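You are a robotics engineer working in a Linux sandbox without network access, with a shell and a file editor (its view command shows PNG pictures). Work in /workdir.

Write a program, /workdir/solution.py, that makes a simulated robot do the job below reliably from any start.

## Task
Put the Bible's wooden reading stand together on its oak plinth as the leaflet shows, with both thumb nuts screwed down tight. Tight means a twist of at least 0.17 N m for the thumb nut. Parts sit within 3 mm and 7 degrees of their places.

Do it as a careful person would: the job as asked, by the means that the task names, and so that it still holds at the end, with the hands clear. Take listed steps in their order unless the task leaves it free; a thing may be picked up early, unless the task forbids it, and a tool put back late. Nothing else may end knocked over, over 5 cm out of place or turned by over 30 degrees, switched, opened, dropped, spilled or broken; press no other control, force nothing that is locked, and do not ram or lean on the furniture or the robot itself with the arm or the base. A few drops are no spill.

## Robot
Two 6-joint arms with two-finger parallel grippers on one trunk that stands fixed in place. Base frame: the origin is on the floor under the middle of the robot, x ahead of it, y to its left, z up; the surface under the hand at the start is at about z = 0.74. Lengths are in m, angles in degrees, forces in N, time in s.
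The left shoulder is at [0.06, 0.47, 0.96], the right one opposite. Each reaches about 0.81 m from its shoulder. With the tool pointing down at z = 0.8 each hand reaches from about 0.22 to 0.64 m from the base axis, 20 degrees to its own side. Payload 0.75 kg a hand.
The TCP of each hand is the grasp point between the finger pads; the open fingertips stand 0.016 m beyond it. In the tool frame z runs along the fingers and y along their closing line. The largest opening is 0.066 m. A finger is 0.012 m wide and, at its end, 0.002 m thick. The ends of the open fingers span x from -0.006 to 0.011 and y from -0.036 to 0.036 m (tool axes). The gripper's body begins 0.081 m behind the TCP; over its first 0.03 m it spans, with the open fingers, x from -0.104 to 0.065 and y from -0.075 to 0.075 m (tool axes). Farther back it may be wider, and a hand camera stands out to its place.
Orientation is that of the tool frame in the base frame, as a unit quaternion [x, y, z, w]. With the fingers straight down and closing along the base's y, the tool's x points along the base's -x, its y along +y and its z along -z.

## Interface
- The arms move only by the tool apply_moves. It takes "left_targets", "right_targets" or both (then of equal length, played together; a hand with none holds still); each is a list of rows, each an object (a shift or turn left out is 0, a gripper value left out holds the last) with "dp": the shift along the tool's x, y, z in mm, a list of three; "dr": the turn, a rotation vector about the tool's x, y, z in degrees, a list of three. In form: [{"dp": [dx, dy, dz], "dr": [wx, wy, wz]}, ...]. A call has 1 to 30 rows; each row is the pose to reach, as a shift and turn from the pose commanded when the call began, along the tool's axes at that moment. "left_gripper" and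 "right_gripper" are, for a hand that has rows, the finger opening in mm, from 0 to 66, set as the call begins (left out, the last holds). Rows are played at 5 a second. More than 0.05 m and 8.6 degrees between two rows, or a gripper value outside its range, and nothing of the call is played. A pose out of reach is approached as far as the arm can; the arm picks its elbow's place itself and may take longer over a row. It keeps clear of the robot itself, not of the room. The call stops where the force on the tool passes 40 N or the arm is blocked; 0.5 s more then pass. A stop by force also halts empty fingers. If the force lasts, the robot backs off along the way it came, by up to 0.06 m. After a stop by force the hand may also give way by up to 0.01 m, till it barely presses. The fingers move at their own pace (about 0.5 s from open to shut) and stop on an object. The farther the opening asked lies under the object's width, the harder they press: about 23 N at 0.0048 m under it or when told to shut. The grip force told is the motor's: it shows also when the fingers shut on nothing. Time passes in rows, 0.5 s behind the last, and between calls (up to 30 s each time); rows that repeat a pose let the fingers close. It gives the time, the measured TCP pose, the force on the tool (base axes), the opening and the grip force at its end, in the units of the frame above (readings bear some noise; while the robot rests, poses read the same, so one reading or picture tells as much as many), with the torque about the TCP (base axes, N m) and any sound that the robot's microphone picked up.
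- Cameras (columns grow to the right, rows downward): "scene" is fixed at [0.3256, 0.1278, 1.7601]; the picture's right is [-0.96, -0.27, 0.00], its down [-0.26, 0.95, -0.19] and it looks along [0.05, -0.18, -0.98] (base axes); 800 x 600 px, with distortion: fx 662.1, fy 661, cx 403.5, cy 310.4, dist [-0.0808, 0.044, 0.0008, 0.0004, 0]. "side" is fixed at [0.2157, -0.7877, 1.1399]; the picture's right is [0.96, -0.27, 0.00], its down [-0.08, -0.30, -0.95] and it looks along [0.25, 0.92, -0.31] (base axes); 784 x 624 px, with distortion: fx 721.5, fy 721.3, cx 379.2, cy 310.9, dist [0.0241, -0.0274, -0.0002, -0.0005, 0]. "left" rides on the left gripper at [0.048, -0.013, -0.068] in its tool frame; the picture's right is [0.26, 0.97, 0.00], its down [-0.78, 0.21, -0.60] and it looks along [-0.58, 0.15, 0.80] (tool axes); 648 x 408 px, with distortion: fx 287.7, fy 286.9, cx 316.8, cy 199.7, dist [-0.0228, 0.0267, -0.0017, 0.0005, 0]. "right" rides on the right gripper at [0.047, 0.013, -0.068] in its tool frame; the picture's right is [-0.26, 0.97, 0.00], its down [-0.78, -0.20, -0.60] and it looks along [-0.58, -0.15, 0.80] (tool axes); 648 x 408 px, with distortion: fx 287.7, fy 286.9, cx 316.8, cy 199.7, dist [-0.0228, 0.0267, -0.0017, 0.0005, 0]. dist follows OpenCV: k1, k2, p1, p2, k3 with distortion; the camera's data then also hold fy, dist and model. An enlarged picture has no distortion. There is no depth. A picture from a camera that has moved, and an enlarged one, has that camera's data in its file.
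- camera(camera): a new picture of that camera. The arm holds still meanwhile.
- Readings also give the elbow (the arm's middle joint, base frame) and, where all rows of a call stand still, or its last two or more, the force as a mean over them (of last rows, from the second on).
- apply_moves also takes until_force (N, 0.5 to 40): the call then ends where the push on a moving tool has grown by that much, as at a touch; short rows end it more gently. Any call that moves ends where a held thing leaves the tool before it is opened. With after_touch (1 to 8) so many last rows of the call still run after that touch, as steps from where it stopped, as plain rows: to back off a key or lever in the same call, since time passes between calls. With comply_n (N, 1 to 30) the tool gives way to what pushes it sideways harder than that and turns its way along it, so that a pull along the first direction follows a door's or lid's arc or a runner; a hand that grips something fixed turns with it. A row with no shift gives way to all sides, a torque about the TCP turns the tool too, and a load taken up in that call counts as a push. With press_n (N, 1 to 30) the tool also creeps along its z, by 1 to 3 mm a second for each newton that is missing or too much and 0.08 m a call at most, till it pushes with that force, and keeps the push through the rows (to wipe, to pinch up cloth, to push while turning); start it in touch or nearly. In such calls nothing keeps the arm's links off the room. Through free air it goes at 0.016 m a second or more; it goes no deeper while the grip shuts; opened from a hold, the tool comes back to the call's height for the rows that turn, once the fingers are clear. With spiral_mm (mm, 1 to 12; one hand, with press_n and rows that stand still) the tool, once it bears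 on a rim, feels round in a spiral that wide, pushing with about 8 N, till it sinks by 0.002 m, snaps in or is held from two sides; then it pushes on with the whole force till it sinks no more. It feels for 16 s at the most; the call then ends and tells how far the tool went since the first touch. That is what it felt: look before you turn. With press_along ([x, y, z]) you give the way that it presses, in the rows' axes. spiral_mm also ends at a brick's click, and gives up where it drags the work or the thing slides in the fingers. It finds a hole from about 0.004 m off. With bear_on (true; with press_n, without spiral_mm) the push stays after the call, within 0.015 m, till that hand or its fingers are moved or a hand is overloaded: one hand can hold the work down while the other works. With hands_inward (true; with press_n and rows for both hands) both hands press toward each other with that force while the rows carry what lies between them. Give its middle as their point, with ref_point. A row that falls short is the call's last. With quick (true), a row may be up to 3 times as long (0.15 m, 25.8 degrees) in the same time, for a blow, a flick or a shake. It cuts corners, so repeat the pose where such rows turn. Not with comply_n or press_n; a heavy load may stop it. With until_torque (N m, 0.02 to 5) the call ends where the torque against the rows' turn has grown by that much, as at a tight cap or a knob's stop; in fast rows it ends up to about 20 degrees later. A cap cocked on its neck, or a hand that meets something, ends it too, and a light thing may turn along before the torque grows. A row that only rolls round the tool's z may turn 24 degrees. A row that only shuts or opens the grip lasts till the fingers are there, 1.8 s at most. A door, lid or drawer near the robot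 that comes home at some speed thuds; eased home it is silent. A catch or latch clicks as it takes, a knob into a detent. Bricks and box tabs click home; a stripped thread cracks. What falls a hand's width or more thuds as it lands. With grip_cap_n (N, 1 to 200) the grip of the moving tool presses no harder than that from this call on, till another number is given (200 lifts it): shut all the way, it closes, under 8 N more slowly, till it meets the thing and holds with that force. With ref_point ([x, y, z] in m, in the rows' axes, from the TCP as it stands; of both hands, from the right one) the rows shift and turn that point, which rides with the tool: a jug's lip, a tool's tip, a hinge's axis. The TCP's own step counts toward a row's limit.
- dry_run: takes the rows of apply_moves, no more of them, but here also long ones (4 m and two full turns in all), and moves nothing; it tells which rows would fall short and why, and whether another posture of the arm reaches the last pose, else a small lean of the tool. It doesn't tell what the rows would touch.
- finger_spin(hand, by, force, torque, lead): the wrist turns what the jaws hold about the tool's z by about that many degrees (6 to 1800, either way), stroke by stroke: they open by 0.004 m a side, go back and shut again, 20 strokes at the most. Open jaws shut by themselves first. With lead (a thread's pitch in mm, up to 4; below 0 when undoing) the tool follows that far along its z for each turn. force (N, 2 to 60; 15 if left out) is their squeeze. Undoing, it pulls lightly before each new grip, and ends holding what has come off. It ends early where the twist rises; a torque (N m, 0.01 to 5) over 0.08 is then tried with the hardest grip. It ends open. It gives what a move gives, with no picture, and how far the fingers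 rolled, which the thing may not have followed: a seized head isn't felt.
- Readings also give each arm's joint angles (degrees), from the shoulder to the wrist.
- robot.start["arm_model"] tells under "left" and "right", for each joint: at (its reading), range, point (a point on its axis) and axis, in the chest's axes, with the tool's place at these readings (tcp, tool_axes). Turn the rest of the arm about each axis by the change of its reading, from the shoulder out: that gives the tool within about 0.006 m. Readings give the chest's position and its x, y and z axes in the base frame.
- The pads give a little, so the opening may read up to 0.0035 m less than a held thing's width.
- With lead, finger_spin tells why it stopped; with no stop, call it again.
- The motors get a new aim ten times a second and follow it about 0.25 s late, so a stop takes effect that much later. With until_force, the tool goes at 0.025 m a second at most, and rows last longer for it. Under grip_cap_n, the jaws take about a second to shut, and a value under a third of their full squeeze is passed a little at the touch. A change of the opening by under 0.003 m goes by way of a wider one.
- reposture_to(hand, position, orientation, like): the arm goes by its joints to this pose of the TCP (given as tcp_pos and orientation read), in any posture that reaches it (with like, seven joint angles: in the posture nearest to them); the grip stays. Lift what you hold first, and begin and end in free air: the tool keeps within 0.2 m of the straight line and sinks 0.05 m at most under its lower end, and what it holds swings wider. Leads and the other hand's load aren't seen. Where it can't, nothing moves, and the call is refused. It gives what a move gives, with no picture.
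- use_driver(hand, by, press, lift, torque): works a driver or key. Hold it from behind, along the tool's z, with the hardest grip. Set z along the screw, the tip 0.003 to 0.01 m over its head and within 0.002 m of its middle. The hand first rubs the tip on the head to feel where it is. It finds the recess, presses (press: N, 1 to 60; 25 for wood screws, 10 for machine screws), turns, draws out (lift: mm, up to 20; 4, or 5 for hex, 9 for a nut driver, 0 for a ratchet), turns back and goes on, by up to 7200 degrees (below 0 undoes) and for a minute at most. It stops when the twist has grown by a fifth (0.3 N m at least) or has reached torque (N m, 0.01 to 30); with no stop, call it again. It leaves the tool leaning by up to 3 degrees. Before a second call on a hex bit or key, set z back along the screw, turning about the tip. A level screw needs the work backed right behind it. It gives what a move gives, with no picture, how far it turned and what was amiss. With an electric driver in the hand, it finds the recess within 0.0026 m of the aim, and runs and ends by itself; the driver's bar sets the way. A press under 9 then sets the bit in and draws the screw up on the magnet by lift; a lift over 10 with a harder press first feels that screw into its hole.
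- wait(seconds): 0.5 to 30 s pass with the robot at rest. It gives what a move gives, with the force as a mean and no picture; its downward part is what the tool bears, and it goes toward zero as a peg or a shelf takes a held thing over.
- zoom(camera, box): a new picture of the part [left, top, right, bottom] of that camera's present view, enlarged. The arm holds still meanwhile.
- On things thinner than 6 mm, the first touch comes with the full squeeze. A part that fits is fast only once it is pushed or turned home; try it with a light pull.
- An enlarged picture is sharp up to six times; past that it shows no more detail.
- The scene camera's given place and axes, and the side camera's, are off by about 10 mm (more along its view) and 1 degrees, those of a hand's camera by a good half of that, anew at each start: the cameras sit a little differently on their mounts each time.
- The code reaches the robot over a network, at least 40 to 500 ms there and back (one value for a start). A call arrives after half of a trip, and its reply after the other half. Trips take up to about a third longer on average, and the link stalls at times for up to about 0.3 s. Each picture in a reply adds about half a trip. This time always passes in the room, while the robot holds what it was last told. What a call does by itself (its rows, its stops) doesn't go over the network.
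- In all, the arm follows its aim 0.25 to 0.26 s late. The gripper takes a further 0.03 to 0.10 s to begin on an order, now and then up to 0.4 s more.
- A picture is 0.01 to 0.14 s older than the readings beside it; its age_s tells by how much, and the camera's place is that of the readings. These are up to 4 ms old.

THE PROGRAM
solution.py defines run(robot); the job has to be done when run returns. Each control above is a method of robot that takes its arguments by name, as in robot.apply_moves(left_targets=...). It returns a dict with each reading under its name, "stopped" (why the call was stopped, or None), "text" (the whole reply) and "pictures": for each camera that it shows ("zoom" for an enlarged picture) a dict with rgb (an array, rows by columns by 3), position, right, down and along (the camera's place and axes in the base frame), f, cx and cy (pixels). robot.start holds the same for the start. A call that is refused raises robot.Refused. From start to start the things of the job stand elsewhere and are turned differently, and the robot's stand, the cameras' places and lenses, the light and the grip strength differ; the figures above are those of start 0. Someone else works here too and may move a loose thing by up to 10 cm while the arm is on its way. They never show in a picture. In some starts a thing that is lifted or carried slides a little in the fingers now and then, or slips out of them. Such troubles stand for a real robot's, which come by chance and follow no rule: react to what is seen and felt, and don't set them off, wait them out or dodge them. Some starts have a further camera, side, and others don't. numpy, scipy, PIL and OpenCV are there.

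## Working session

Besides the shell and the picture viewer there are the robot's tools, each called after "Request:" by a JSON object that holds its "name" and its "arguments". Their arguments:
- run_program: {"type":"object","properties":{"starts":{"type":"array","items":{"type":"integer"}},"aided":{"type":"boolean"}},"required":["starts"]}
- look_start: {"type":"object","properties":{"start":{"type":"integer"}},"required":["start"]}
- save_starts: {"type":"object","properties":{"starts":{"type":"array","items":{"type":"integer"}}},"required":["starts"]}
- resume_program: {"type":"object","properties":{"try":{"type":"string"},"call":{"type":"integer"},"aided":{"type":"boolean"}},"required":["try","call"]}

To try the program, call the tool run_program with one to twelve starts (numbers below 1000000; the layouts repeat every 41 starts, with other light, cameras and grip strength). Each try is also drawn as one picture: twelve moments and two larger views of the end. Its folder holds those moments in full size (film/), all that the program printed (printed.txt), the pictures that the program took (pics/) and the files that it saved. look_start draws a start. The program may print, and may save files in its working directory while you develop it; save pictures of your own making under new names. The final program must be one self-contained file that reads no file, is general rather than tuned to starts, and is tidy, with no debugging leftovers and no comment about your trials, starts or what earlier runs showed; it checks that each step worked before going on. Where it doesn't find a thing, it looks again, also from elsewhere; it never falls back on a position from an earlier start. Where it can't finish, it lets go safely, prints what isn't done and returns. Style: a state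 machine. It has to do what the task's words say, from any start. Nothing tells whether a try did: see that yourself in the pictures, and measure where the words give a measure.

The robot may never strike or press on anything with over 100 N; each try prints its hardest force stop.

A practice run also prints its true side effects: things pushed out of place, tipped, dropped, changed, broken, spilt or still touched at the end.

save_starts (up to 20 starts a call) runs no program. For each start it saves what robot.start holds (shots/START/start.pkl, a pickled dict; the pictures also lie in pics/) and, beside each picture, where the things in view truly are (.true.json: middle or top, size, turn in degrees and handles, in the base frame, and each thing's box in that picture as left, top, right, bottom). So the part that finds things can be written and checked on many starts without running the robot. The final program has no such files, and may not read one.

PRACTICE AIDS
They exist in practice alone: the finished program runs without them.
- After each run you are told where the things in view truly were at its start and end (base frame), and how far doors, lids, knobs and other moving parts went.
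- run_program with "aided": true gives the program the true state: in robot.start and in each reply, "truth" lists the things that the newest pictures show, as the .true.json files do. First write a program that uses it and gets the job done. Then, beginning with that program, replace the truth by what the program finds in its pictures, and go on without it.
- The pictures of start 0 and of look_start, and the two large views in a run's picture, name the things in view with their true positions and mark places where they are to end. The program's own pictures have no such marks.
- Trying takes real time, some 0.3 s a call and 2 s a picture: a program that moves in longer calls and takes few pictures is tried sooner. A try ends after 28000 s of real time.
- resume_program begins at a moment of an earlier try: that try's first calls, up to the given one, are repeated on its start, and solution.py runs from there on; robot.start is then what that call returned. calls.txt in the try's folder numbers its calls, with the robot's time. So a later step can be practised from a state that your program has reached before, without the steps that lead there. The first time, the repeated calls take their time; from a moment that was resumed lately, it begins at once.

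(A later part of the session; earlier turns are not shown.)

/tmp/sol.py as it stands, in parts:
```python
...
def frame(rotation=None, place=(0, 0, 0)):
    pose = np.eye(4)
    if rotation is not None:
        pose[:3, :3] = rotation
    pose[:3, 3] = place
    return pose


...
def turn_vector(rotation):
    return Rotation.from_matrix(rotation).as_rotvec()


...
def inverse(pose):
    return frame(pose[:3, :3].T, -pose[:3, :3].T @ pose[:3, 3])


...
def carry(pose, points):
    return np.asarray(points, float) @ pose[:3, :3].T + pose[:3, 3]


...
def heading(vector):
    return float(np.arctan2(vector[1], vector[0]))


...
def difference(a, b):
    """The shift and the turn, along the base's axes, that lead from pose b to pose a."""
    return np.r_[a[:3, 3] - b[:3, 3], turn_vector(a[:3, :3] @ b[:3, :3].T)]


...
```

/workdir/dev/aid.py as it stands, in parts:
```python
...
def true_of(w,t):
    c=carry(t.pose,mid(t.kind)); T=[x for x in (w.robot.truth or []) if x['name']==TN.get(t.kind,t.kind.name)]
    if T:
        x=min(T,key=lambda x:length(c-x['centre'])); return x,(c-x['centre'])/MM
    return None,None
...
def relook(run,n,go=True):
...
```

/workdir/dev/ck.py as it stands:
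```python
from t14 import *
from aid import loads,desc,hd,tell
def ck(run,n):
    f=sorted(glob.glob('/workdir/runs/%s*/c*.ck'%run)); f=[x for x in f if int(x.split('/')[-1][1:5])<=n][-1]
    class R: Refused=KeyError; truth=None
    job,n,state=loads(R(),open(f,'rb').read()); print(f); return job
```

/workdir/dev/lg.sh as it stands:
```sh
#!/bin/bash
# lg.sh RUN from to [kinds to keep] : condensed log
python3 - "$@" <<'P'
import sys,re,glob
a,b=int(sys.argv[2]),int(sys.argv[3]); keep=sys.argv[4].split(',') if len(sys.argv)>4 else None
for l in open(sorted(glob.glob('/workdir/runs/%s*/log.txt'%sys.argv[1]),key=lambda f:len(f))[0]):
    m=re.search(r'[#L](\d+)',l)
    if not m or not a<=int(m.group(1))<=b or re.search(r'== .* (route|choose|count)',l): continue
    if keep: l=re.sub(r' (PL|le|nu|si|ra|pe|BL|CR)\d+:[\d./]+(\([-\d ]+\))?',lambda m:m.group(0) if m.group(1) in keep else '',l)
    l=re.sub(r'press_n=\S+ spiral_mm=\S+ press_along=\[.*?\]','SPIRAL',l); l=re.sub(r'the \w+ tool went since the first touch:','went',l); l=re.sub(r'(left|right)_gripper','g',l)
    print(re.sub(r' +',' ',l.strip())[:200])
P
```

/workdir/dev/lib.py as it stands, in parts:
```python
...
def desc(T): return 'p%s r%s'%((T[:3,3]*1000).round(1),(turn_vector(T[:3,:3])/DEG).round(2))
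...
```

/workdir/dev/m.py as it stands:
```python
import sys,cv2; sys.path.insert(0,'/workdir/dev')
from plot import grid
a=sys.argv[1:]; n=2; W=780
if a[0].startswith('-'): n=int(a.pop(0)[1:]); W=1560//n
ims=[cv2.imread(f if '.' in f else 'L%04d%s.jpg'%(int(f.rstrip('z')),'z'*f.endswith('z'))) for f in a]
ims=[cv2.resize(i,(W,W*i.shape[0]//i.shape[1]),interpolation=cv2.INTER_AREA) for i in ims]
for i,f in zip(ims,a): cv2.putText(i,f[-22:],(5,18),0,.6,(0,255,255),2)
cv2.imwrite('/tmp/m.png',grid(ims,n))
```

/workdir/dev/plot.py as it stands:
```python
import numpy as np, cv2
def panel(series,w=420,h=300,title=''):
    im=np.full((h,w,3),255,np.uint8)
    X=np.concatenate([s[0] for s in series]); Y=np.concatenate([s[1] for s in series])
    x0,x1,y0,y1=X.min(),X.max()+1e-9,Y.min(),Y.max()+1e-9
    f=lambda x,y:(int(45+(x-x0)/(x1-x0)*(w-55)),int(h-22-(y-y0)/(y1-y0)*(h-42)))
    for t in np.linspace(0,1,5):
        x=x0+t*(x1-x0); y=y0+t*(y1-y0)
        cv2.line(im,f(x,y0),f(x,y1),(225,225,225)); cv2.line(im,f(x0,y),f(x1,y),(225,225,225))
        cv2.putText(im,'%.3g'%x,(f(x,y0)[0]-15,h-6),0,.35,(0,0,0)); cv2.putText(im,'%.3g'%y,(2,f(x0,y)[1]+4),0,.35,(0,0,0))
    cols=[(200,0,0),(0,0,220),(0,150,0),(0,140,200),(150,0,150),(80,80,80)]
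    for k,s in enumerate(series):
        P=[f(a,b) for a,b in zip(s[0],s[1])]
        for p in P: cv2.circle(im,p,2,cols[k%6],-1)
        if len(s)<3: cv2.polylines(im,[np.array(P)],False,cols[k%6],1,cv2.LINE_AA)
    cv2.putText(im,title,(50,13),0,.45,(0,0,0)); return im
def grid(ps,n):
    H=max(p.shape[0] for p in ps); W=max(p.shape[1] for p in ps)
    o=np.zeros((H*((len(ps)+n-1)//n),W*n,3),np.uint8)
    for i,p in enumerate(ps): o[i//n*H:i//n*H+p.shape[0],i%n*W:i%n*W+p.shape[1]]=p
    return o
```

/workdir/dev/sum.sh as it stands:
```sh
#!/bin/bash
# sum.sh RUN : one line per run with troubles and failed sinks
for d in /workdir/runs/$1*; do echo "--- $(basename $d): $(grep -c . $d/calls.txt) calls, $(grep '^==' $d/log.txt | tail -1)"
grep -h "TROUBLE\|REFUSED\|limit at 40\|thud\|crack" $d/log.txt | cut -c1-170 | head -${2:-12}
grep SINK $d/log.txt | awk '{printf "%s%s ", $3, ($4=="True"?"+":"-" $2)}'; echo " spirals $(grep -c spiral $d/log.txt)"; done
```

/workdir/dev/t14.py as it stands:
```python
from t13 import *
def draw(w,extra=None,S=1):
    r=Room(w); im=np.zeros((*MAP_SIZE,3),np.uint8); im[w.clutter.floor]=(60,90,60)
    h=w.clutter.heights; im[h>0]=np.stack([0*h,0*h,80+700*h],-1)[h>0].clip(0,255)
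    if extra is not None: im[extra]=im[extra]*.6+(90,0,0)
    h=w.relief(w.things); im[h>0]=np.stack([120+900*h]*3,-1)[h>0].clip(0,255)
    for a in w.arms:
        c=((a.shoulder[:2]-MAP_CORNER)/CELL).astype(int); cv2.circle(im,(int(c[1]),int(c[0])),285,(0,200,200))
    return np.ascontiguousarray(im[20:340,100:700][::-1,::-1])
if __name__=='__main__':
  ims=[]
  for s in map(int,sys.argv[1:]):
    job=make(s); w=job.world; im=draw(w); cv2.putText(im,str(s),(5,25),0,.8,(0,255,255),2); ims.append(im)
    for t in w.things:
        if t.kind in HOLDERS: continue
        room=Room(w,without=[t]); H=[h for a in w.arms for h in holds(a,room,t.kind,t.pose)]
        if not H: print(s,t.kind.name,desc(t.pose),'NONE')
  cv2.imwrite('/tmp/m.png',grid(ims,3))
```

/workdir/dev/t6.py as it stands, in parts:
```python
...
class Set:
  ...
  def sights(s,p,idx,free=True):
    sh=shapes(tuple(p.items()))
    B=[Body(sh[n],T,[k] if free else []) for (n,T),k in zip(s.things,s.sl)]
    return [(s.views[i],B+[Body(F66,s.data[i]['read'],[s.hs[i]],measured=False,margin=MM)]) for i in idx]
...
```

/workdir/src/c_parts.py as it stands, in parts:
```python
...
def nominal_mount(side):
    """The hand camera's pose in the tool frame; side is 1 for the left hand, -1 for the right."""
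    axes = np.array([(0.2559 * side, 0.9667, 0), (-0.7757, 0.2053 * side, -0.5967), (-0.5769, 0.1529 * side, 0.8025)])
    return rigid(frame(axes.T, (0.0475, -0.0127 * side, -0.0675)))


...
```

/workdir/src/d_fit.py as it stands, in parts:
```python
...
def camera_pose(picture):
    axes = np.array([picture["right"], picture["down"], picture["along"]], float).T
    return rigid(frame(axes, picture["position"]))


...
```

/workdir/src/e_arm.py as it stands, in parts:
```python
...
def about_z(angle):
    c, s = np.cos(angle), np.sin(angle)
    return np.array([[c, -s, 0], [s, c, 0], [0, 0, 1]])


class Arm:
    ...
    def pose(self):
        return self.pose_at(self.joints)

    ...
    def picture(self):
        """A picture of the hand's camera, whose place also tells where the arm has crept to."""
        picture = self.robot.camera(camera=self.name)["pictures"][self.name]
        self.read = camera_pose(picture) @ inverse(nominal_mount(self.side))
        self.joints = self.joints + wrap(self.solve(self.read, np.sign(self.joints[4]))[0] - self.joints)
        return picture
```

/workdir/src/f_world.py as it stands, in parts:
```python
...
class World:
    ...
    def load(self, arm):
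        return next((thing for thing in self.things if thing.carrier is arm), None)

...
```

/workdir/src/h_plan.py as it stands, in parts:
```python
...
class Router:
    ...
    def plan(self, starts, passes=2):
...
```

```bash
cd /workdir; dev/sum.sh 036; dev/lg.sh 036_start14 100 520 le,PL | grep "SINK\|HOLD\|TROUBLE" | cut -c1-170
```

```text
--- 036_start14: 746 calls, == #746 1163s/1143s search nu
!! #225 TROUBLE the ledge bar does not go into its place
!! #346 TROUBLE the ledge bar does not go into its place
!! #469 TROUBLE the ledge bar does not go into its place
!! #629 TROUBLE no hand can get at the thumb nut
!! #649 TROUBLE there is no way on for the thumb nut
!! #683 TROUBLE no hand can get at the thumb nut
!! #700 TROUBLE no hand can get at the thumb nut
!! #745 TROUBLE the thumb nut is not to be found
le-#133 le-#142 le-#153 le-#163 le-#173 le-#185 le-#198 le-#207 le-#216 le-#224 le-#251 le-#260 le-#269 le-#279 le-#290 le-#300 le-#312 le-#321 le-#333 le-#345 le-#371 le-#383 le-#393 le-#402 le-#414 le-#426 le-#435 le-#447 le-#459 le-#468 le+ nu-#555 nu+  spirals 0
--- 036_start21: 545 calls, == #545 784s/787s search ra
!! #516 TROUBLE no hand can get at the round rail
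!! #524 TROUBLE no hand can get at the round rail
!! #531 TROUBLE no hand can get at the round rail
!! #538 TROUBLE no hand can get at the round rail
!! #545 TROUBLE no hand can get at the round rail
le+ nu+ nu+ si+ si+ si+ ra-#462 ra+ ra+  spirals 2
--- 036_start32: 725 calls, == #725 1110s/1010s report pe
!! #644 TROUBLE the page peg has left the left hand
!! #672 TROUBLE the right camera does not show the page peg where it should be
!! #716 TROUBLE the right camera does not show the page peg where it should be
le+ nu+ nu+ si+ si+ ra+ ra+ ra+ pe+ pe+  spirals 1
--- 036_start5: 1058 calls, == #1058 1986s/1626s search pe
!! #802 TROUBLE the page peg does not go into its place
!! #839 TROUBLE the right arm was stopped in row 5 (right hand): the force on the tool passed its limit at 46 N (the readings are from after the stop); the commanded pose
!! #876 TROUBLE the right camera does not show the page peg where it should be
!! #994 TROUBLE the page peg does not go into its place
   #1055 1983s n2 r [ 440.5 -277.4  799.7] F[2 1 0] o11.4 tz-0.12 stopped in row 2 (right hand): the force on the tool passed its limit at 40 N (the readings are from aft
!! #1055 TROUBLE the right arm was stopped in row 2 (right hand): the force on the tool passed its limit at 40 N (the readings are from after the stop); the commanded pos
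le+ nu+ nu+ si+ si-#500 si-#511 si-#523 si-#533 si+ ra+ ra+ ra+ pe-#737 pe-#750 pe-#758 pe-#767 pe-#776 pe-#784 pe-#792 pe-#801 pe-#821 pe-#835 pe-#927 pe-#938 pe-#948 pe-#959 pe-#967 pe-#976 pe-#984 pe-#993 pe-#1048  spirals 10
L119 r ok 1.0s le147:0.79/1.0(-25 11 2) HOLD p[ 2.6 0.1 18.6] r[ -0.03 179.63 -0.18]
L124 r ok 4.5s PL394:0.81/1.0(-23 15 0) le257:0.72/0.9(-23 13 1) HOLD p[ 3.4 0. 18.3] r[ 0.02 179.49 0.49]
L127 r ok 3.4s PL379:0.81/1.0(-23 15 0) le259:0.70/0.9(-23 13 1) HOLD p[ 3.4 0.1 18.5] r[ -0.02 179.62 0.13]
SINK #133 le False [-0.6 0.1 29.6] [ 0.5 -0.2 28.4]
L137 r ok 3.5s PL375:0.81/1.0(-23 15 0) le257:0.68/0.9(-23 13 0) HOLD p[ 3.5 0.1 18.6] r[ 0.03 179.69 0.25]
SINK #142 le False [-0. 0.1 31.5] [ 0.7 0.4 28.5]
L146 r ok 3.1s PL379:0.80/1.0(-23 15 0) le259:0.68/0.9(-23 13 0) HOLD p[ 3.4 0.2 18.4] r[ 0. 179.71 -1.16]
SINK #153 le False [ 0.4 -0.1 31.5] [ 1.6 0.3 28.5]
L157 r ok 3.0s PL374:0.81/1.0(-23 15 0) le257:0.69/0.9(-23 14 -0) HOLD p[ 3.4 0.1 18.2] r[ -0.16 -179.98 -0.2 ]
SINK #163 le False [ 0.6 0.3 30. ] [ 0.9 -0.6 27.2]
L167 r ok 2.8s PL378:0.81/1.0(-23 15 0) le257:0.68/0.9(-23 13 0) HOLD p[ 3.6 0.1 18.4] r[ -0.09 -179.51 0.17]
SINK #173 le False [ 0.2 0.3 29.7] [ 0.4 0.5 28.6]
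L177 r ok 3.2s PL376:0.81/1.0(-23 15 0) le258:0.71/0.9(-23 14 0) HOLD p[ 3.7 0.1 18.5] r[ -0.09 -179.46 -0.36]
SINK #185 le False [ 1.3 0.2 29.4] [ 1.1 0.4 28. ]
L189 r ok 3.9s PL381:0.81/1.0(-23 15 0) le257:0.68/0.9(-22 13 -1) HOLD p[ 3.7 0.2 18.2] r[ -0.07 -179.16 1.01]
SINK #198 le False [-0.5 -0.2 28.9] [ 1.5 -0.7 25.9]
L202 r ok 3.0s PL373:0.81/1.0(-23 15 0) le254:0.69/0.9(-23 13 0) HOLD p[ 3.7 0.2 17.8] r[ -0.09 -178.92 1.6 ]
SINK #207 le False [ 0. 0.5 28.7] [ 0.9 0.7 28.5]
L211 r ok 2.8s PL370:0.80/1.0(-23 15 0) le252:0.72/0.9(-23 13 1) HOLD p[ 3.8 0.1 17.9] r[ -0.06 -179. 0.38]
SINK #216 le False [ 0.1 0.3 30.4] [ 1.9 0.9 29.3]
L220 r ok 2.7s PL373:0.81/1.0(-23 15 0) le254:0.71/0.9(-23 13 0) HOLD p[ 3.6 0.1 18. ] r[ -0. -179.59 0.38]
SINK #224 le False [ 0.4 0.3 30. ] [ 0.9 0.4 29.8]
!! #225 TROUBLE the ledge bar does not go into its place
L243 r ok 3.0s PL397:0.82/1.0(-23 15 0) le256:0.73/0.9(-23 13 0) HOLD p[ 3.7 0.1 18.2] r[ 0.01 -179.54 -0.41]
L246 r ok 2.9s PL380:0.81/1.0(-23 15 0) le256:0.72/0.9(-23 14 1) HOLD p[ 3.6 0.1 18.2] r[ 0.01 -179.51 -0.22]
SINK #251 le False [ 0.3 -0.5 29.7] [ 2. 0. 29.5]
L255 r ok 3.0s PL377:0.81/1.0(-23 15 0) le258:0.70/0.9(-23 13 0) HOLD p[ 3.7 0.1 18.6] r[ 0.1 -179.61 0.11]
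SINK #260 le False [-0.5 -0.3 32.1] [ 0.9 1. 28.8]
L264 r ok 3.0s PL377:0.81/1.0(-23 15 0) le256:0.68/0.9(-23 13 -1) HOLD p[ 3.6 0.2 18. ] r[ 0.05 -179.88 0.45]
SINK #269 le False [-0.3 0.3 30.1] [ 0.2 0.8 28.2]
L273 r ok 2.8s PL376:0.81/1.0(-23 15 0) le257:0.69/0.9(-23 13 0) HOLD p[ 3.5 0.1 18.4] r[ 0.08 -179.39 0.2 ]
SINK #279 le False [-0.2 -0.1 30.3] [ 1. 0.1 26.7]
L283 r ok 2.9s PL376:0.81/1.0(-23 15 0) le254:0.70/0.9(-23 13 1) HOLD p[ 3.6 0.1 18.1] r[ 0.03 -179.8 0.14]
SINK #290 le False [-0.1 0.3 29.2] [ 1.5 0.9 28.3]
L294 r ok 3.1s PL379:0.81/1.0(-23 15 0) le258:0.69/0.9(-23 13 1) HOLD p[ 3.5 0.2 17.8] r[ 0.03 -179.84 1.5 ]
SINK #300 le False [ 0.4 -0. 31.8] [ 1.7 0.1 28.4]
L304 r ok 3.4s PL371:0.81/1.0(-23 15 0) le257:0.67/0.9(-23 13 1) HOLD p[ 3.6 0.3 17.8] r[ 0.04 -179.8 2.32]
SINK #312 le False [ 0.5 0.1 29.7] [ 1.5 0.6 28.6]
L316 r ok 3.0s PL371:0.81/1.0(-23 15 0) le254:0.71/0.9(-23 13 -0) HOLD p[ 3.6 0.2 18. ] r[ 0.11 -179.98 0.9 ]
SINK #321 le False [-0.4 0.5 30.6] [ 1.8 -0.2 28.2]
L325 r ok 2.7s PL375:0.81/1.0(-23 15 0) le256:0.69/0.9(-23 14 0) HOLD p[ 3.5 0.1 18. ] r[ 0. -179.43 -0.11]
SINK #333 le False [ 0. -0.5 28.4] [ 1.4 -0.2 27.9]
L337 r ok 2.9s PL378:0.81/1.0(-23 15 0) le255:0.69/0.9(-23 13 0) HOLD p[ 3.6 0.1 18. ] r[ 0.14 -179.45 0.04]
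SINK #345 le False [ 0.7 -0.4 31.1] [ 2.2 2. 27.9]
!! #346 TROUBLE the ledge bar does not go into its place
L360 r ok 3.5s PL396:0.82/1.0(-23 15 0) le256:0.73/0.9(-23 13 1) HOLD p[ 3.7 0.1 18.1] r[ 0.13 -179.49 -0.21]
L363 r ok 3.1s PL381:0.81/1.0(-23 15 0) le256:0.73/0.9(-23 13 0) HOLD p[ 3.7 0.1 18.1] r[ 0.13 -179.5 -0.12]
SINK #371 le False [-0.1 -0.4 29.9] [ 1.1 -0.2 27.8]
L375 r ok 3.2s PL381:0.81/1.0(-23 15 0) le256:0.68/0.9(-23 13 -0) HOLD p[ 3.7 0.2 17.9] r[ 0.13 -179.16 1.26]
SINK #383 le False [ 2. 0.5 31.7] [ 0.5 0.1 27.8]
L387 r ok 3.3s PL373:0.81/1.0(-23 15 0) le255:0.70/0.9(-23 14 -1) HOLD p[ 3.9 0.2 18.4] r[ 0.2 -178.9 0.52]
SINK #393 le False [ 0.2 -0.1 28.4] [ 0.4 0.7 27.4]
L397 r ok 2.8s PL377:0.81/1.0(-23 15 0) le254:0.69/0.9(-23 13 0) HOLD p[ 3.8 0.2 18.1] r[ 0.2 -178.58 1.55]
SINK #402 le False [-0.3 -0.4 30.8] [-0.5 -0.3 27. ]
L406 r ok 2.8s PL375:0.81/1.0(-23 15 0) le252:0.70/0.9(-23 13 1) HOLD p[ 3.7 0.2 17.7] r[ 0.18 -178.94 1.47]
SINK #414 le False [ 0.7 0.7 28.7] [ 1.1 0.7 28.8]
L418 r ok 3.1s PL375:0.80/1.0(-23 15 0) le253:0.71/0.9(-23 13 -0) HOLD p[ 3.7 0.2 18. ] r[ 0.25 -179.1 0.62]
SINK #426 le False [ 0.1 -0.1 29.2] [ 1.5 0.3 28.2]
L430 r ok 2.8s PL375:0.81/1.0(-23 15 0) le253:0.72/0.9(-23 13 -0) HOLD p[ 3.7 0.2 17.9] r[ 0.24 -179.23 0.37]
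SINK #435 le False [ 0.3 -0.2 29.3] [ 0.2 -0.1 27.8]
L439 r ok 2.7s PL381:0.80/1.0(-23 15 0) le254:0.72/0.9(-23 13 -1) HOLD p[ 3.7 0.2 17.9] r[ 0.21 -179.24 0.34]
SINK #447 le False [ 0.4 -0.1 29.2] [ 2.3 2.3 27.8]
L451 r ok 2.8s PL375:0.81/1.0(-23 15 0) le255:0.71/0.9(-23 13 -0) HOLD p[ 3.8 0.1 18.3] r[ 0.26 -179.13 0.05]
SINK #459 le False [-0.4 0.1 27.9] [ 0.3 0.5 27.6]
L463 r ok 3.1s PL378:0.81/1.0(-23 15 0) le254:0.69/0.9(-23 13 -0) HOLD p[ 3.7 0.2 18. ] r[ 0.26 -178.97 1.6 ]
SINK #468 le False [ 0.2 -0.5 30.3] [ 1.1 0.6 28.1]
!! #469 TROUBLE the ledge bar does not go into its place
L484 r ok 1.2s le148:0.85/1.0(-23 8 1) HOLD p[ 2.6 0.1 18.5] r[ 0.25 -179.11 -0.07]
L502 r ok 0.9s le148:0.77/1.0(-24 9 1) HOLD p[ 2.6 0. 17.7] r[ 0.56 179.53 0.03]
L507 r ok 2.8s PL423:0.83/1.0(-23 15 0) le287:0.62/0.7(-23 13 -1) HOLD p[ 2.6 0.3 17.8] r[ 0.75 179.66 -1.11]
L510 r ok 2.3s PL422:0.82/1.0(-23 15 0) le287:0.61/0.7(-23 13 -1) HOLD p[ 2.6 0.4 17.8] r[ 0.7 179.74 -1.45]
```

```bash
cd /workdir; dev/lg.sh 036_start14 120 155 le | cut -c1-150;  dev/lg.sh 036_start14 505 528 le | cut -c1-150; cd runs/036_start14; python3 ../../dev/m.py 127 127z 510 510z
```

```text
#120 215s n4 r [ 416. -552.8 832.2] F[ 0 0 -9] o37.4 tz0.03
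#121 221s n26 r [ 540.8 -290.3 836.2] F[-14 -6 0] o37.4 tz-0.06
#122 222s n2 r [ 544.6 -290.1 820.2] F[-7 -2 2] o37.4 tz-0.06
L124 r ok 4.5s le257:0.72/0.9(-23 13 1) HOLD p[ 3.4 0. 18.3] r[ 0.02 179.49 0.49]
#125 227s n2 r [ 541.1 -286. 807.2] F[-11 -4 3] o37.4 tz-0.05
L127 r ok 3.4s le259:0.70/0.9(-23 13 1) HOLD p[ 3.4 0.1 18.5] r[ -0.02 179.62 0.13]
#128 230s n2 r [ 542.1 -285.8 806.2] F[16 6 -5] o37.4 tz-0.04
#129 232s n2 r [ 542.1 -285.8 806.3] F[12 4 -4] o37.4 tz-0.02
#130 233s n2 r [ 543.6 -286.5 803.7] F[15 6 -5] o37.4 tz0.03
#131 234s n2 r [ 541.5 -285.8 803.9] F[ 8 3 -3] o37.4 tz0.04
#132 236s n4 r [ 541.6 -285.9 802.9] F[-12 -5 6] o37.4 tz0.08
#133 237s n4 r [ 542.5 -286. 802.6] F[-14 -6 9] o37.4 tz0.08
SINK #133 le False [-0.6 0.1 29.6] [ 0.5 -0.2 28.4]
#134 238s n2 r [ 541.7 -286.7 806. ] F[ 6 1 -9] o37.4 tz0.01
#135 240s n2 r [ 542.1 -285.4 807.6] F[19 6 -6] o37.4 tz0.12
L137 r ok 3.5s le257:0.68/0.9(-23 13 0) HOLD p[ 3.5 0.1 18.6] r[ 0.03 179.69 0.25]
#138 243s n2 r [ 542.1 -285.2 808.1] F[15 6 -5] o37.4 tz0.08
#139 244s n2 r [ 542.6 -285.2 807.4] F[-11 -3 1] o37.4 tz-0.07
#140 245s n2 r [ 542.3 -285.3 805.9] F[-8 -1 2] o37.4 tz-0.05
#141 247s n4 r [ 542.8 -285.2 803. ] F[-12 -4 5] o37.4 tz-0.05
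#142 248s n4 r [ 543.1 -285.1 802.9] F[-14 -4 9] o37.4 tz-0.04
SINK #142 le False [-0. 0.1 31.5] [ 0.7 0.4 28.5]
#143 250s n2 r [ 541.5 -285.3 806.6] F[ 3 1 -8] o37.4 tz0.02
#144 251s n2 r [ 541.6 -285.2 808.3] F[ 8 3 -9] o37.4 tz-0.10
L146 r ok 3.1s le259:0.68/0.9(-23 13 0) HOLD p[ 3.4 0.2 18.4] r[ 0. 179.71 -1.16]
#147 254s n2 r [ 542.7 -286. 806.8] F[18 6 -6] o37.4 tz0.03
#148 255s n2 r [ 542.1 -282.6 806. ] F[18 6 -6] o37.4 tz0.05
#149 256s n2 r [ 540.3 -283.1 803.6] F[ 4 2 -4] o37.4 tz-0.04
#150 258s n2 r [ 540.4 -283.8 803.8] F[-6 -2 0] o37.4 tz-0.01
#151 259s n2 r [ 542. -284. 805.7] F[-14 -5 1] o37.4 tz-0.06
#152 260s n4 r [ 542.8 -283.9 802.8] F[-6 -2 6] o37.4 tz0.02
#153 262s n4 r [ 543.2 -283.8 802.8] F[-2 -1 10] o37.4 tz0.12
SINK #153 le False [ 0.4 -0.1 31.5] [ 1.6 0.3 28.5]
#154 263s n2 r [ 542.5 -285. 805.2] F[ 2 0 -8] o37.4 tz0.04
#155 264s n2 r [ 543.2 -285.5 809.8] F[15 6 -7] o37.4 tz-0.08
#505 713s n2 r [ 541.4 -291.8 818.2] F[-15 -5 1] o37.4 tz-0.08
L507 r ok 2.8s le287:0.62/0.7(-23 13 -1) HOLD p[ 2.6 0.3 17.8] r[ 0.75 179.66 -1.11]
#508 715s n2 r [ 543.3 -296.6 813.2] F[-1 1 2] o37.4 tz0.06
L510 r ok 2.3s le287:0.61/0.7(-23 13 -1) HOLD p[ 2.6 0.4 17.8] r[ 0.7 179.74 -1.45]
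#511 718s n2 r [ 540.7 -295.6 806.1] F[-8 -2 3] o37.4 tz0.03
#512 719s n2 r [ 539.8 -296.5 804.3] F[-14 -4 1] o37.4 tz-0.09
#513 720s n2 r [ 541.2 -296.9 802.9] F[-12 -3 2] o37.4 tz0.04
#514 722s n4 r [ 543.4 -296.6 801.1] F[1 0 4] o37.4 tz-0.02
#515 724s n4 r [ 541.9 -296.2 798.1] F[-4 0 3] o37.4 tz-0.02
#516 725s n4 r [ 541.6 -296.3 794.9] F[-13 -4 2] o37.4 tz-0.04
#517 727s n4 r [ 541.7 -296.3 792.2] F[-12 -4 4] o37.4 tz0.05
#518 728s n4 r [ 541.6 -296.2 789.6] F[-14 -3 2] o37.4 tz0.00
#519 730s n4 r [ 543.4 -295.8 786.8] F[3 1 2] o37.4 tz0.07
#520 732s n4 r [ 543.4 -295.6 786.2] F[3 1 4] o37.4 tz-0.02
#521 733s n4 r [ 543.2 -295.9 784.5] F[1 0 4] o37.4 tz0.01
#522 735s n4 r [ 542.3 -296.1 781.3] F[-7 -2 3] o37.4 tz-0.03
#523 736s n4 r [ 542.1 -296.4 778.2] F[-12 -5 3] o37.4 tz-0.04
#524 738s n4 r [ 543. -296.2 777. ] F[-8 -3 5] o37.4 tz-0.04
#525 739s n4 r [ 543.4 -296.1 776.9] F[-13 -4 9] o37.4 tz0.04
#526 741s n3 r [ 543.6 -296. 776.9] F[-11 -4 14] o37.4 tz0.00
SINK #526 le True [-0.4 -0.5 28.8] [1.5 0.9 2.8]
#528 742s n2 r [ 543.7 -296. 777. ] F[-14 -4 9] o37.4 tz0.02
```

View /tmp/m.png

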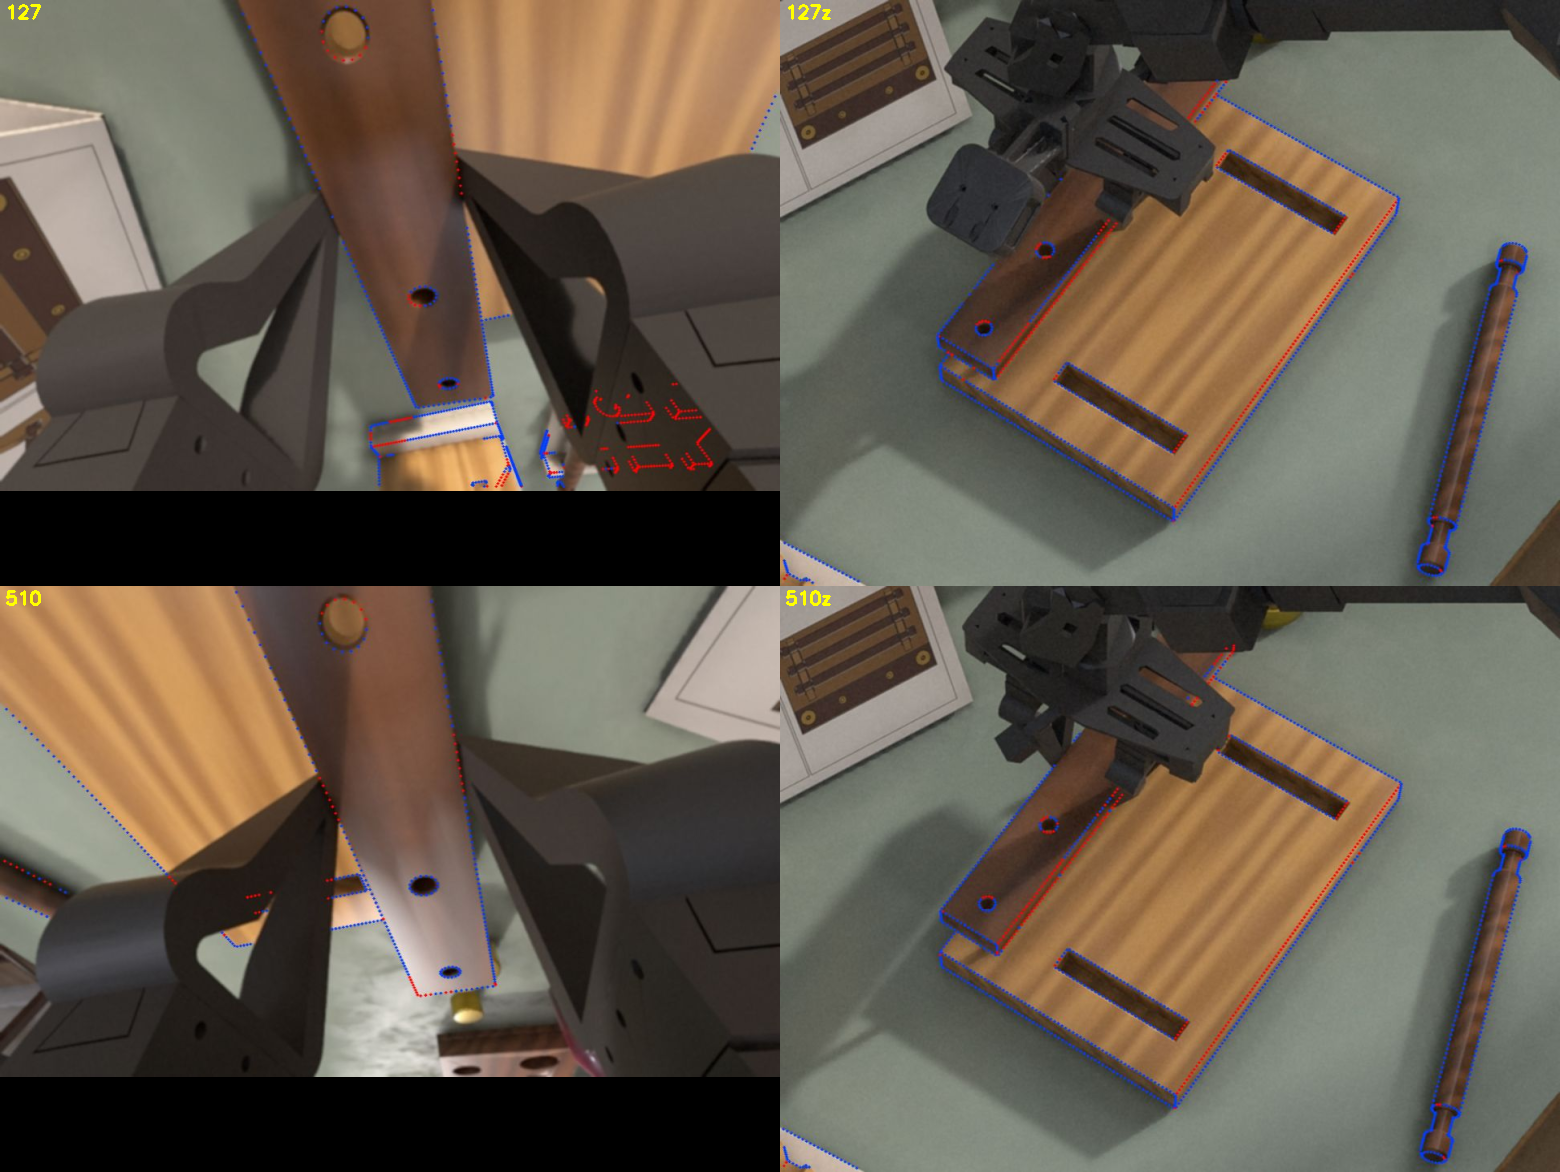

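```bash
cd /workdir/dev; cat > /tmp/a.py <<'E'
from aid import *
import io,contextlib
np.set_printoptions(suppress=True,linewidth=200)
for run,ns in (('036_start14',(124,127,137,146,157,167,177,189,202,211,220,507,510)),):
  for n in ns:
    with contextlib.redirect_stdout(io.StringIO()): w,arm,t=relook(run,n)
    P=w.all(plinth_kind)[0]; L=w.all(ledge_kind)[0]
    xp,_=true_of(w,P); xl,_=true_of(w,L)
    rel=inverse(P.pose)@L.pose; c=carry(rel,(0,0,.007))
    tr=about_z(-xp['yaw']*DEG)@(np.array(xl['centre'])-xp['centre'])+(0,0,.022)
    ax=rel[:3,0]*np.sign(rel[0,0])
    print(n,'est',(c/MM).round(1),'yaw %.1f pitch %.1f roll %.1f'%(ax[1]/DEG,ax[2]/DEG,rel[1,2]/DEG),'| true',(tr/MM).round(1),xl['yaw'],xl['tilt'],xp['yaw'],'estPyaw %.1f'%(heading(P.pose[:3,0])/DEG),'err',(arm.errors[:6]/DEG).round(1),(arm.errors[6:]/MM).round(0))
print(xl); print(desc(w.scene_error),w.scene_known,w.sights[-1][0].pose[:3,3])
E
./py /tmp/a.py
```

```text
124 est [ -2.  -60.5  69.3] yaw 0.2 pitch 0.4 roll 0.5 | true [ -1.3 -61.1  68. ] -85.0 1 95.0 estPyaw 94.2 err [ 1.2  0.9 -0.1 -5.6 -0.5  4.4] [-26.  18.  12.]
127 est [  2.2 -57.8  55.6] yaw -0.2 pitch -0.0 roll -0.8 | true [  2.9 -58.5  55. ] -85.0 1 95.0 estPyaw 94.2 err [ 1.2  0.9 -0.1 -5.5 -0.5  4.4] [-25.  18.  12.]
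137 est [  2.9 -58.8  56.2] yaw -0.2 pitch -0.0 roll 0.0 | true [  3.9 -58.6  56. ] -85.0 0 95.0 estPyaw 94.2 err [ 1.1  0.9 -0.1 -5.4 -0.5  4.3] [-25.  18.  12.]
146 est [  3.  -58.5  56.5] yaw -0.1 pitch 0.2 roll -1.4 | true [  3.9 -58.6  56. ] -85.0 0 95.0 estPyaw 94.2 err [ 1.1  0.9 -0.1 -5.4 -0.5  4.3] [-25.  17.  12.]
157 est [  2.7 -60.2  57.9] yaw -0.1 pitch 0.4 roll 0.8 | true [  2.7 -60.5  58. ] -85.0 1 95.0 estPyaw 94.2 err [ 1.1  0.9 -0.1 -5.2 -0.4  4.2] [-24.  17.  12.]
167 est [  3.1 -56.5  57.1] yaw 0.1 pitch 0.1 roll -0.4 | true [  4.1 -56.6  57. ] -85.0 0 95.0 estPyaw 94.2 err [ 1.1  0.9 -0.1 -5.2 -0.4  4.2] [-24.  17.  12.]
177 est [  3.6 -57.5  55.1] yaw -0.1 pitch 0.0 roll -0.3 | true [  4.  -57.6  55. ] -85.0 0 95.0 estPyaw 94.2 err [ 1.1  0.9 -0.1 -5.2 -0.4  4.2] [-24.  17.  12.]
189 est [  3.4 -58.   57.2] yaw -0.1 pitch 0.4 roll -1.3 | true [  4.  -57.6  58. ] -85.0 0 95.0 estPyaw 94.2 err [ 1.1  1.  -0.  -5.  -0.3  4.1] [-23.  17.  11.]
202 est [  2.8 -58.2  58.3] yaw -0.4 pitch 0.3 roll -0.4 | true [  3.9 -58.6  58. ] -85.0 1 95.0 estPyaw 94.2 err [ 1.1  1.  -0.  -5.  -0.3  4.1] [-23.  17.  12.]
211 est [  3.  -58.   57.9] yaw -0.3 pitch -0.6 roll 1.2 | true [  3.9 -58.6  57. ] -85.0 1 95.0 estPyaw 94.2 err [ 1.1  0.9 -0.1 -5.2 -0.4  4.2] [-24.  17.  12.]
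220 est [  1.7 -59.7  56.4] yaw -0.2 pitch -0.3 roll -0.1 | true [  2.7 -60.5  56. ] -85.0 0 95.0 estPyaw 94.2 err [ 1.1  0.9 -0.1 -5.2 -0.4  4.2] [-24.  17.  12.]
507 est [  2.7 -58.   66.8] yaw -0.2 pitch -0.0 roll 0.8 | true [  3.9 -58.6  68. ] 95.0 0 95.0 estPyaw 94.2 err [ 1.1  1.2 -0.  -5.  -0.4  4.1] [-22.  20.  14.]
510 est [ -2.2 -58.9  60.8] yaw -0.2 pitch -0.1 roll 0.7 | true [ -1.2 -59.1  62. ] 95.0 1 95.0 estPyaw 94.3 err [ 1.2  1.2 -0.1 -5.  -0.4  4.2] [-22.  21.  14.]
{'name': 'ledge bar', 'centre': [0.543, -0.293, 0.802], 'size': [0.24, 0.038, 0.014], 'yaw': 95.0, 'tilt': 1, 'foot_top_z': [0.794, 0.809]}
p[ 16.6  15.8 -12.2] r[ 0.52 -0.55 -0.01] True [0.014 0.352 2.18 ]
```

```bash
cd /workdir/dev; cat > /tmp/a.py <<'E'
from aid import *
from ck import ck
np.set_printoptions(suppress=True,linewidth=200,precision=4)
job=ck('036_start14',121); print(job.goal,job.plan.pose,job.spot)
w,arm,t=relook('036_start14',127)
P=w.all(plinth_kind)[0]; L=w.all(ledge_kind)[0]
print(P.pose,L.pose,arm.read,arm.pose,sep='\n')
print(P.pose@job.goal@job.plan.pose)
print(ledge_kind.alike)
E
./py /tmp/a.py
```

```text
/workdir/runs/036_start14/c0119_insert.ck
[[ 1.     0.     0.     0.   ]
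 [ 0.     1.     0.    -0.058]
 [ 0.     0.     1.     0.019]
 [ 0.     0.     0.     1.   ]] [[1. 0. 0. 0.]
 [0. 1. 0. 0.]
 [0. 0. 1. 0.]
 [0. 0. 0. 1.]] None
  L127 r ok 1.1s PL379:0.81/1.0(-23 15 0) CR37:0.77/0.5 ra7:0.97/0.3(-20 15 0) le259:0.70/0.9(-23 13 1) ra246:0.91/0.7(-26 18 0) BL133:0.81/0.7 si62:0.70/1.0(-18 15 -0) HOLD p[ 3.4  0.1 18.5] r[ -0.02 179.62   0.13]
[[-0.0737 -0.9973  0.      0.4611]
 [ 0.9973 -0.0737  0.     -0.2823]
 [ 0.      0.      1.      0.74  ]
 [ 0.      0.      0.      1.    ]]
[[-0.0698 -0.9975  0.0138  0.5185]
 [ 0.9976 -0.0698  0.0013 -0.2759]
 [-0.0003  0.0139  0.9999  0.7886]
 [ 0.      0.      0.      1.    ]]
[[ 0.0807 -0.9962 -0.0334  0.5419]
 [-0.9928 -0.0833  0.0857 -0.2835]
 [-0.0881  0.0263 -0.9958  0.8039]
 [ 0.      0.      0.      1.    ]]
[[ 0.0699 -0.9974 -0.0157  0.5184]
 [-0.9975 -0.07    0.0053 -0.2724]
 [-0.0064  0.0153 -0.9999  0.8071]
 [ 0.      0.      0.      1.    ]]
[[-0.0737 -0.9973  0.      0.5189]
 [ 0.9973 -0.0737  0.     -0.278 ]
 [ 0.      0.      1.      0.759 ]
 [ 0.      0.      0.      1.    ]]
[array([[1., 0., 0., 0.],
       [0., 1., 0., 0.],
       [0., 0., 1., 0.],
       [0., 0., 0., 1.]]), array([[-1., -0.,  0.,  0.],
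       [ 0., -1.,  0.,  0.],
       [ 0.,  0.,  1.,  0.],
       [ 0.,  0.,  0.,  1.]])]
```

```bash
cd /workdir/dev; cat > /tmp/a.py <<'E'
from aid import *
np.set_printoptions(suppress=True,linewidth=200,precision=1)
for s in list(range(0,40,3))+[14,5]:
    st=pickle.load(open(f'/workdir/shots/{s}/start.pkl','rb')); o=''
    for name,side in(('left',1),('right',-1)):
        read=frame(Rotation.from_quat(st[name+'_orientation']).as_matrix(),st[name+'_tcp_pos'])
        m=inverse(read)@camera_pose(st['pictures'][name])
        o+=' %s f%.0f'%(difference(m,nominal_mount(side))/np.r_[[MM]*3,[DEG]*3],st['pictures'][name]['f'])
    print(s,o)
for run in ('036_start14','036_start5','036_start32'):
  for f in sorted(glob.glob('/workdir/runs/%s/K*.pk'%run))[10:40:2]:
    n=int(f[-7:-3]); w,arm,t=relook(run,n,False)
    if arm:
        a=arm.read.copy(); arm.picture(); d=inverse(a)@arm.read; print(run,n,arm.name,d[:3,3]/MM,(arm.read-a)[:3,3]/MM,turn_vector(d[:3,:3])/DEG)
E
./py /tmp/a.py
```

```text
0  [-0.8 -0.1  0.1  0.   0.   0. ] f288 [ 0.3 -0.1  0.4  0.  -0.  -0. ] f288
3  [-0.3 -0.3 -0.2 -0.   0.  -0.1] f288 [ 0.1  0.1  0.2 -0.   0.   0. ] f288
6  [-0.   0.4 -0.3 -0.   0.  -0.1] f288 [ 0.  -0.3  0.1  0.   0.  -0. ] f288
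9  [-0.6  0.1 -0.4 -0.1  0.1 -0.1] f288 [-0.  -0.3  0.1 -0.   0.1  0. ] f288
12  [ 0.2  0.7 -0.1  0.   0.   0. ] f288 [-0.2 -0.3  0.1  0.1  0.1 -0. ] f288
15  [-0.5  0.3 -0.1 -0.   0.1 -0. ] f288 [ 0.5 -0.5  0.1 -0.1  0.   0. ] f288
18  [-0.   0.4 -0.2 -0.1  0.  -0.1] f288 [ 0.2 -0.3  0.2 -0.   0.   0. ] f288
21  [ 0.6  0.2 -0.4 -0.1 -0.  -0.2] f288 [-0.4 -0.3 -0.1 -0.1 -0.1 -0.1] f288
24  [-0.2  0.1 -0.3 -0.1 -0.   0. ] f288 [ 0.4 -0.1 -0.2 -0.   0.1 -0. ] f288
27  [ 0.3  0.2 -0.3 -0.   0.   0. ] f288 [-0.2 -0.   0.5  0.1  0.1  0.1] f288
30  [-0.2  0.8 -0.3  0.  -0.  -0.1] f288 [-0.2 -0.1  0.2  0.  -0.  -0. ] f288
33  [-0.  -0.2 -0.3  0.1  0.1 -0.1] f288 [0.1 0.3 0.  0.  0.  0.1] f288
36  [-0.5 -0.3 -0.3 -0.   0.  -0. ] f288 [-0.5 -0.4  1.1 -0.   0.1 -0. ] f288
39  [ 0.7 -0.3  0.1  0.  -0.  -0. ] f288 [-0.  -0.1  0.5 -0.  -0.   0.1] f288
14  [ 0.3 -0.1  0.1  0.   0.1  0.1] f288 [-2.1 -1.   3.4 -0.  -0.   0.1] f288
5  [-0.2  0.3  0.4 -0.2  0.   0.1] f288 [-0.  -0.4  0.2 -0.1  0.   0.1] f288
036_start14 62 left [ 0.   0.  -0.2] [-0.   0.   0.2] [-0.  -0.   0.1]
036_start14 65 left [ 0.5 -0.2 -0.1] [-0.5 -0.2  0.1] [-0.   0.   0.2]
036_start14 69 right [-2.4 -0.9  3.6] [ 1.3  2.4 -3.4] [-0.   0.   0.2]
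036_start14 77 right [-2.6 -1.   3.2] [ 1.5  2.5 -3.1] [-0.  -0.   0.1]
036_start14 89 right [-2.5 -0.8  3.5] [ 1.8 -1.7 -3.6] [0.1 0.  0.1]
036_start14 93 right [-2.5 -0.9  3.9] [ 2.4 -0.6 -4. ] [0.  0.  0.2]
036_start14 103 right [-2.4 -0.9  3.3] [ 2.3 -0.6 -3.5] [-0.   0.1  0.1]
036_start14 110 right [-2.2 -0.6  3.4] [ 1.7 -1.3 -3.5] [ 0.  -0.   0.2]
036_start14 119 right [-2.5 -0.7  3.2] [ 1.9 -1.7 -3.3] [ 0.  -0.   0.1]
036_start14 127 right [-2.1 -1.1  3.4] [ 0.8  2.5 -3.3] [-0.1  0.   0.2]
036_start14 146 right [-2.4 -1.1  3.6] [ 0.7  2.8 -3.4] [ 0.  -0.   0.1]
036_start14 167 right [-2.6 -1.1  3.5] [ 0.8  2.9 -3.3] [ 0.1 -0.   0.1]
036_start14 189 right [-2.5 -0.9  3.2] [ 0.6  2.7 -3. ] [ 0.  -0.   0.2]
036_start14 211 right [-2.4 -1.   3.2] [ 0.8  2.6 -3.1] [0.  0.  0.2]
036_start5 49 right [-0.  -0.2  0.2] [ 0.2  0.  -0.2] [ 0. -0.  0.]
036_start5 60 right [ 0.3 -0.2  0.2] [ 0.4 -0.  -0.2] [ 0.1 -0.   0. ]
036_start5 65 right [-0.7 -1.1  0.4] [ 1.2  0.6 -0.4] [ 0.2 -0.3  0. ]
036_start5 74 right [ 0.3 -0.3  0.2] [-0.3 -0.3 -0.3] [-0.1  0.   0.1]
036_start5 84 right [-0.2 -0.5  0.5] [ 0.2 -0.4 -0.5] [-0.  -0.   0.1]
036_start5 92 right [ 0.1 -0.4  0. ] [-0.1 -0.4 -0. ] [-0.1 -0.1  0.1]
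036_start5 102 right [-0.1 -0.4  0.3] [ 0.1 -0.4 -0.3] [-0.  0. -0.]
036_start5 106 right [ 0.  -0.5  0.5] [-0.  -0.5 -0.5] [-0.1 -0.   0. ]
036_start5 117 right [ 0.2 -0.5  0.6] [-0.2 -0.5 -0.6] [-0.1  0.1  0.1]
036_start5 127 right [0.5 0.1 0.6] [ 0.2 -0.5 -0.6] [-0.1 -0.1  0.1]
036_start5 135 right [0.3 0.4 0. ] [-0.2 -0.4 -0. ] [-0.2 -0.1 -0. ]
036_start5 147 right [-0.3 -0.3  0. ] [ 0.3 -0.3 -0. ] [-0.   0.1  0.1]
036_start5 151 right [ 0.  -0.2  0.5] [-0.  -0.2 -0.5] [-0.1  0.1  0. ]
036_start5 161 right [-0.  -0.3  0.3] [ 0.  -0.3 -0.3] [-0.1  0.1 -0. ]
036_start5 167 right [-0.1 -0.4  0.6] [ 0.1 -0.4 -0.6] [-0.   0.1  0. ]
036_start32 67 right [ 0.  -0.   0.1] [ 0.  -0.  -0.1] [0.  0.  0.1]
036_start32 79 right [ 0.2 -0.3 -0. ] [-0.3 -0.3  0. ] [-0.  -0.1  0. ]
036_start32 83 right [0.  0.1 0.2] [-0.   0.1 -0.2] [-0.1 -0.1  0. ]
036_start32 93 right [ 0.1  0.  -0. ] [-0.1 -0.   0. ] [ 0.  -0.   0.1]
036_start32 104 right [ 0.  -0.5  0.2] [-0.   0.5 -0.2] [-0.1  0.1  0.1]
036_start32 113 right [-0.1 -0.5  0.2] [-0.2  0.5 -0.2] [0.  0.  0.1]
036_start32 119 right [-0.3 -0.4  0.2] [-0.3  0.4 -0.2] [-0.   0.1  0.2]
036_start32 125 right [-0.2 -0.2 -0.2] [-0.3  0.2  0.2] [-0.   0.   0.1]
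036_start32 133 right [-0.8 -0.4 -0.1] [-0.9  0.3 -0. ] [0. 0. 0.]
036_start32 138 right [ 0.1 -0.3  0.2] [-0.1 -0.3 -0.2] [-0.1 -0.1  0. ]
036_start32 147 right [ 0.2 -0.2 -0. ] [-0.3  0.2  0. ] [-0.2 -0.   0.1]
036_start32 173 right [ 0.  -0.2  0.1] [-0.2 -0.  -0. ] [-0.1 -0.   0.2]
036_start32 177 right [0.1 0.2 0.3] [-0.1  0.2 -0.3] [-0.  -0.1  0.1]
036_start32 189 right [ 0.1 -0.4  0.3] [-0.4 -0.2 -0.3] [ 0.  -0.   0.2]
036_start32 204 right [-0.4 -0.1  0.2] [-0.4 -0.1 -0.2] [-0.  -0.   0.1]
```

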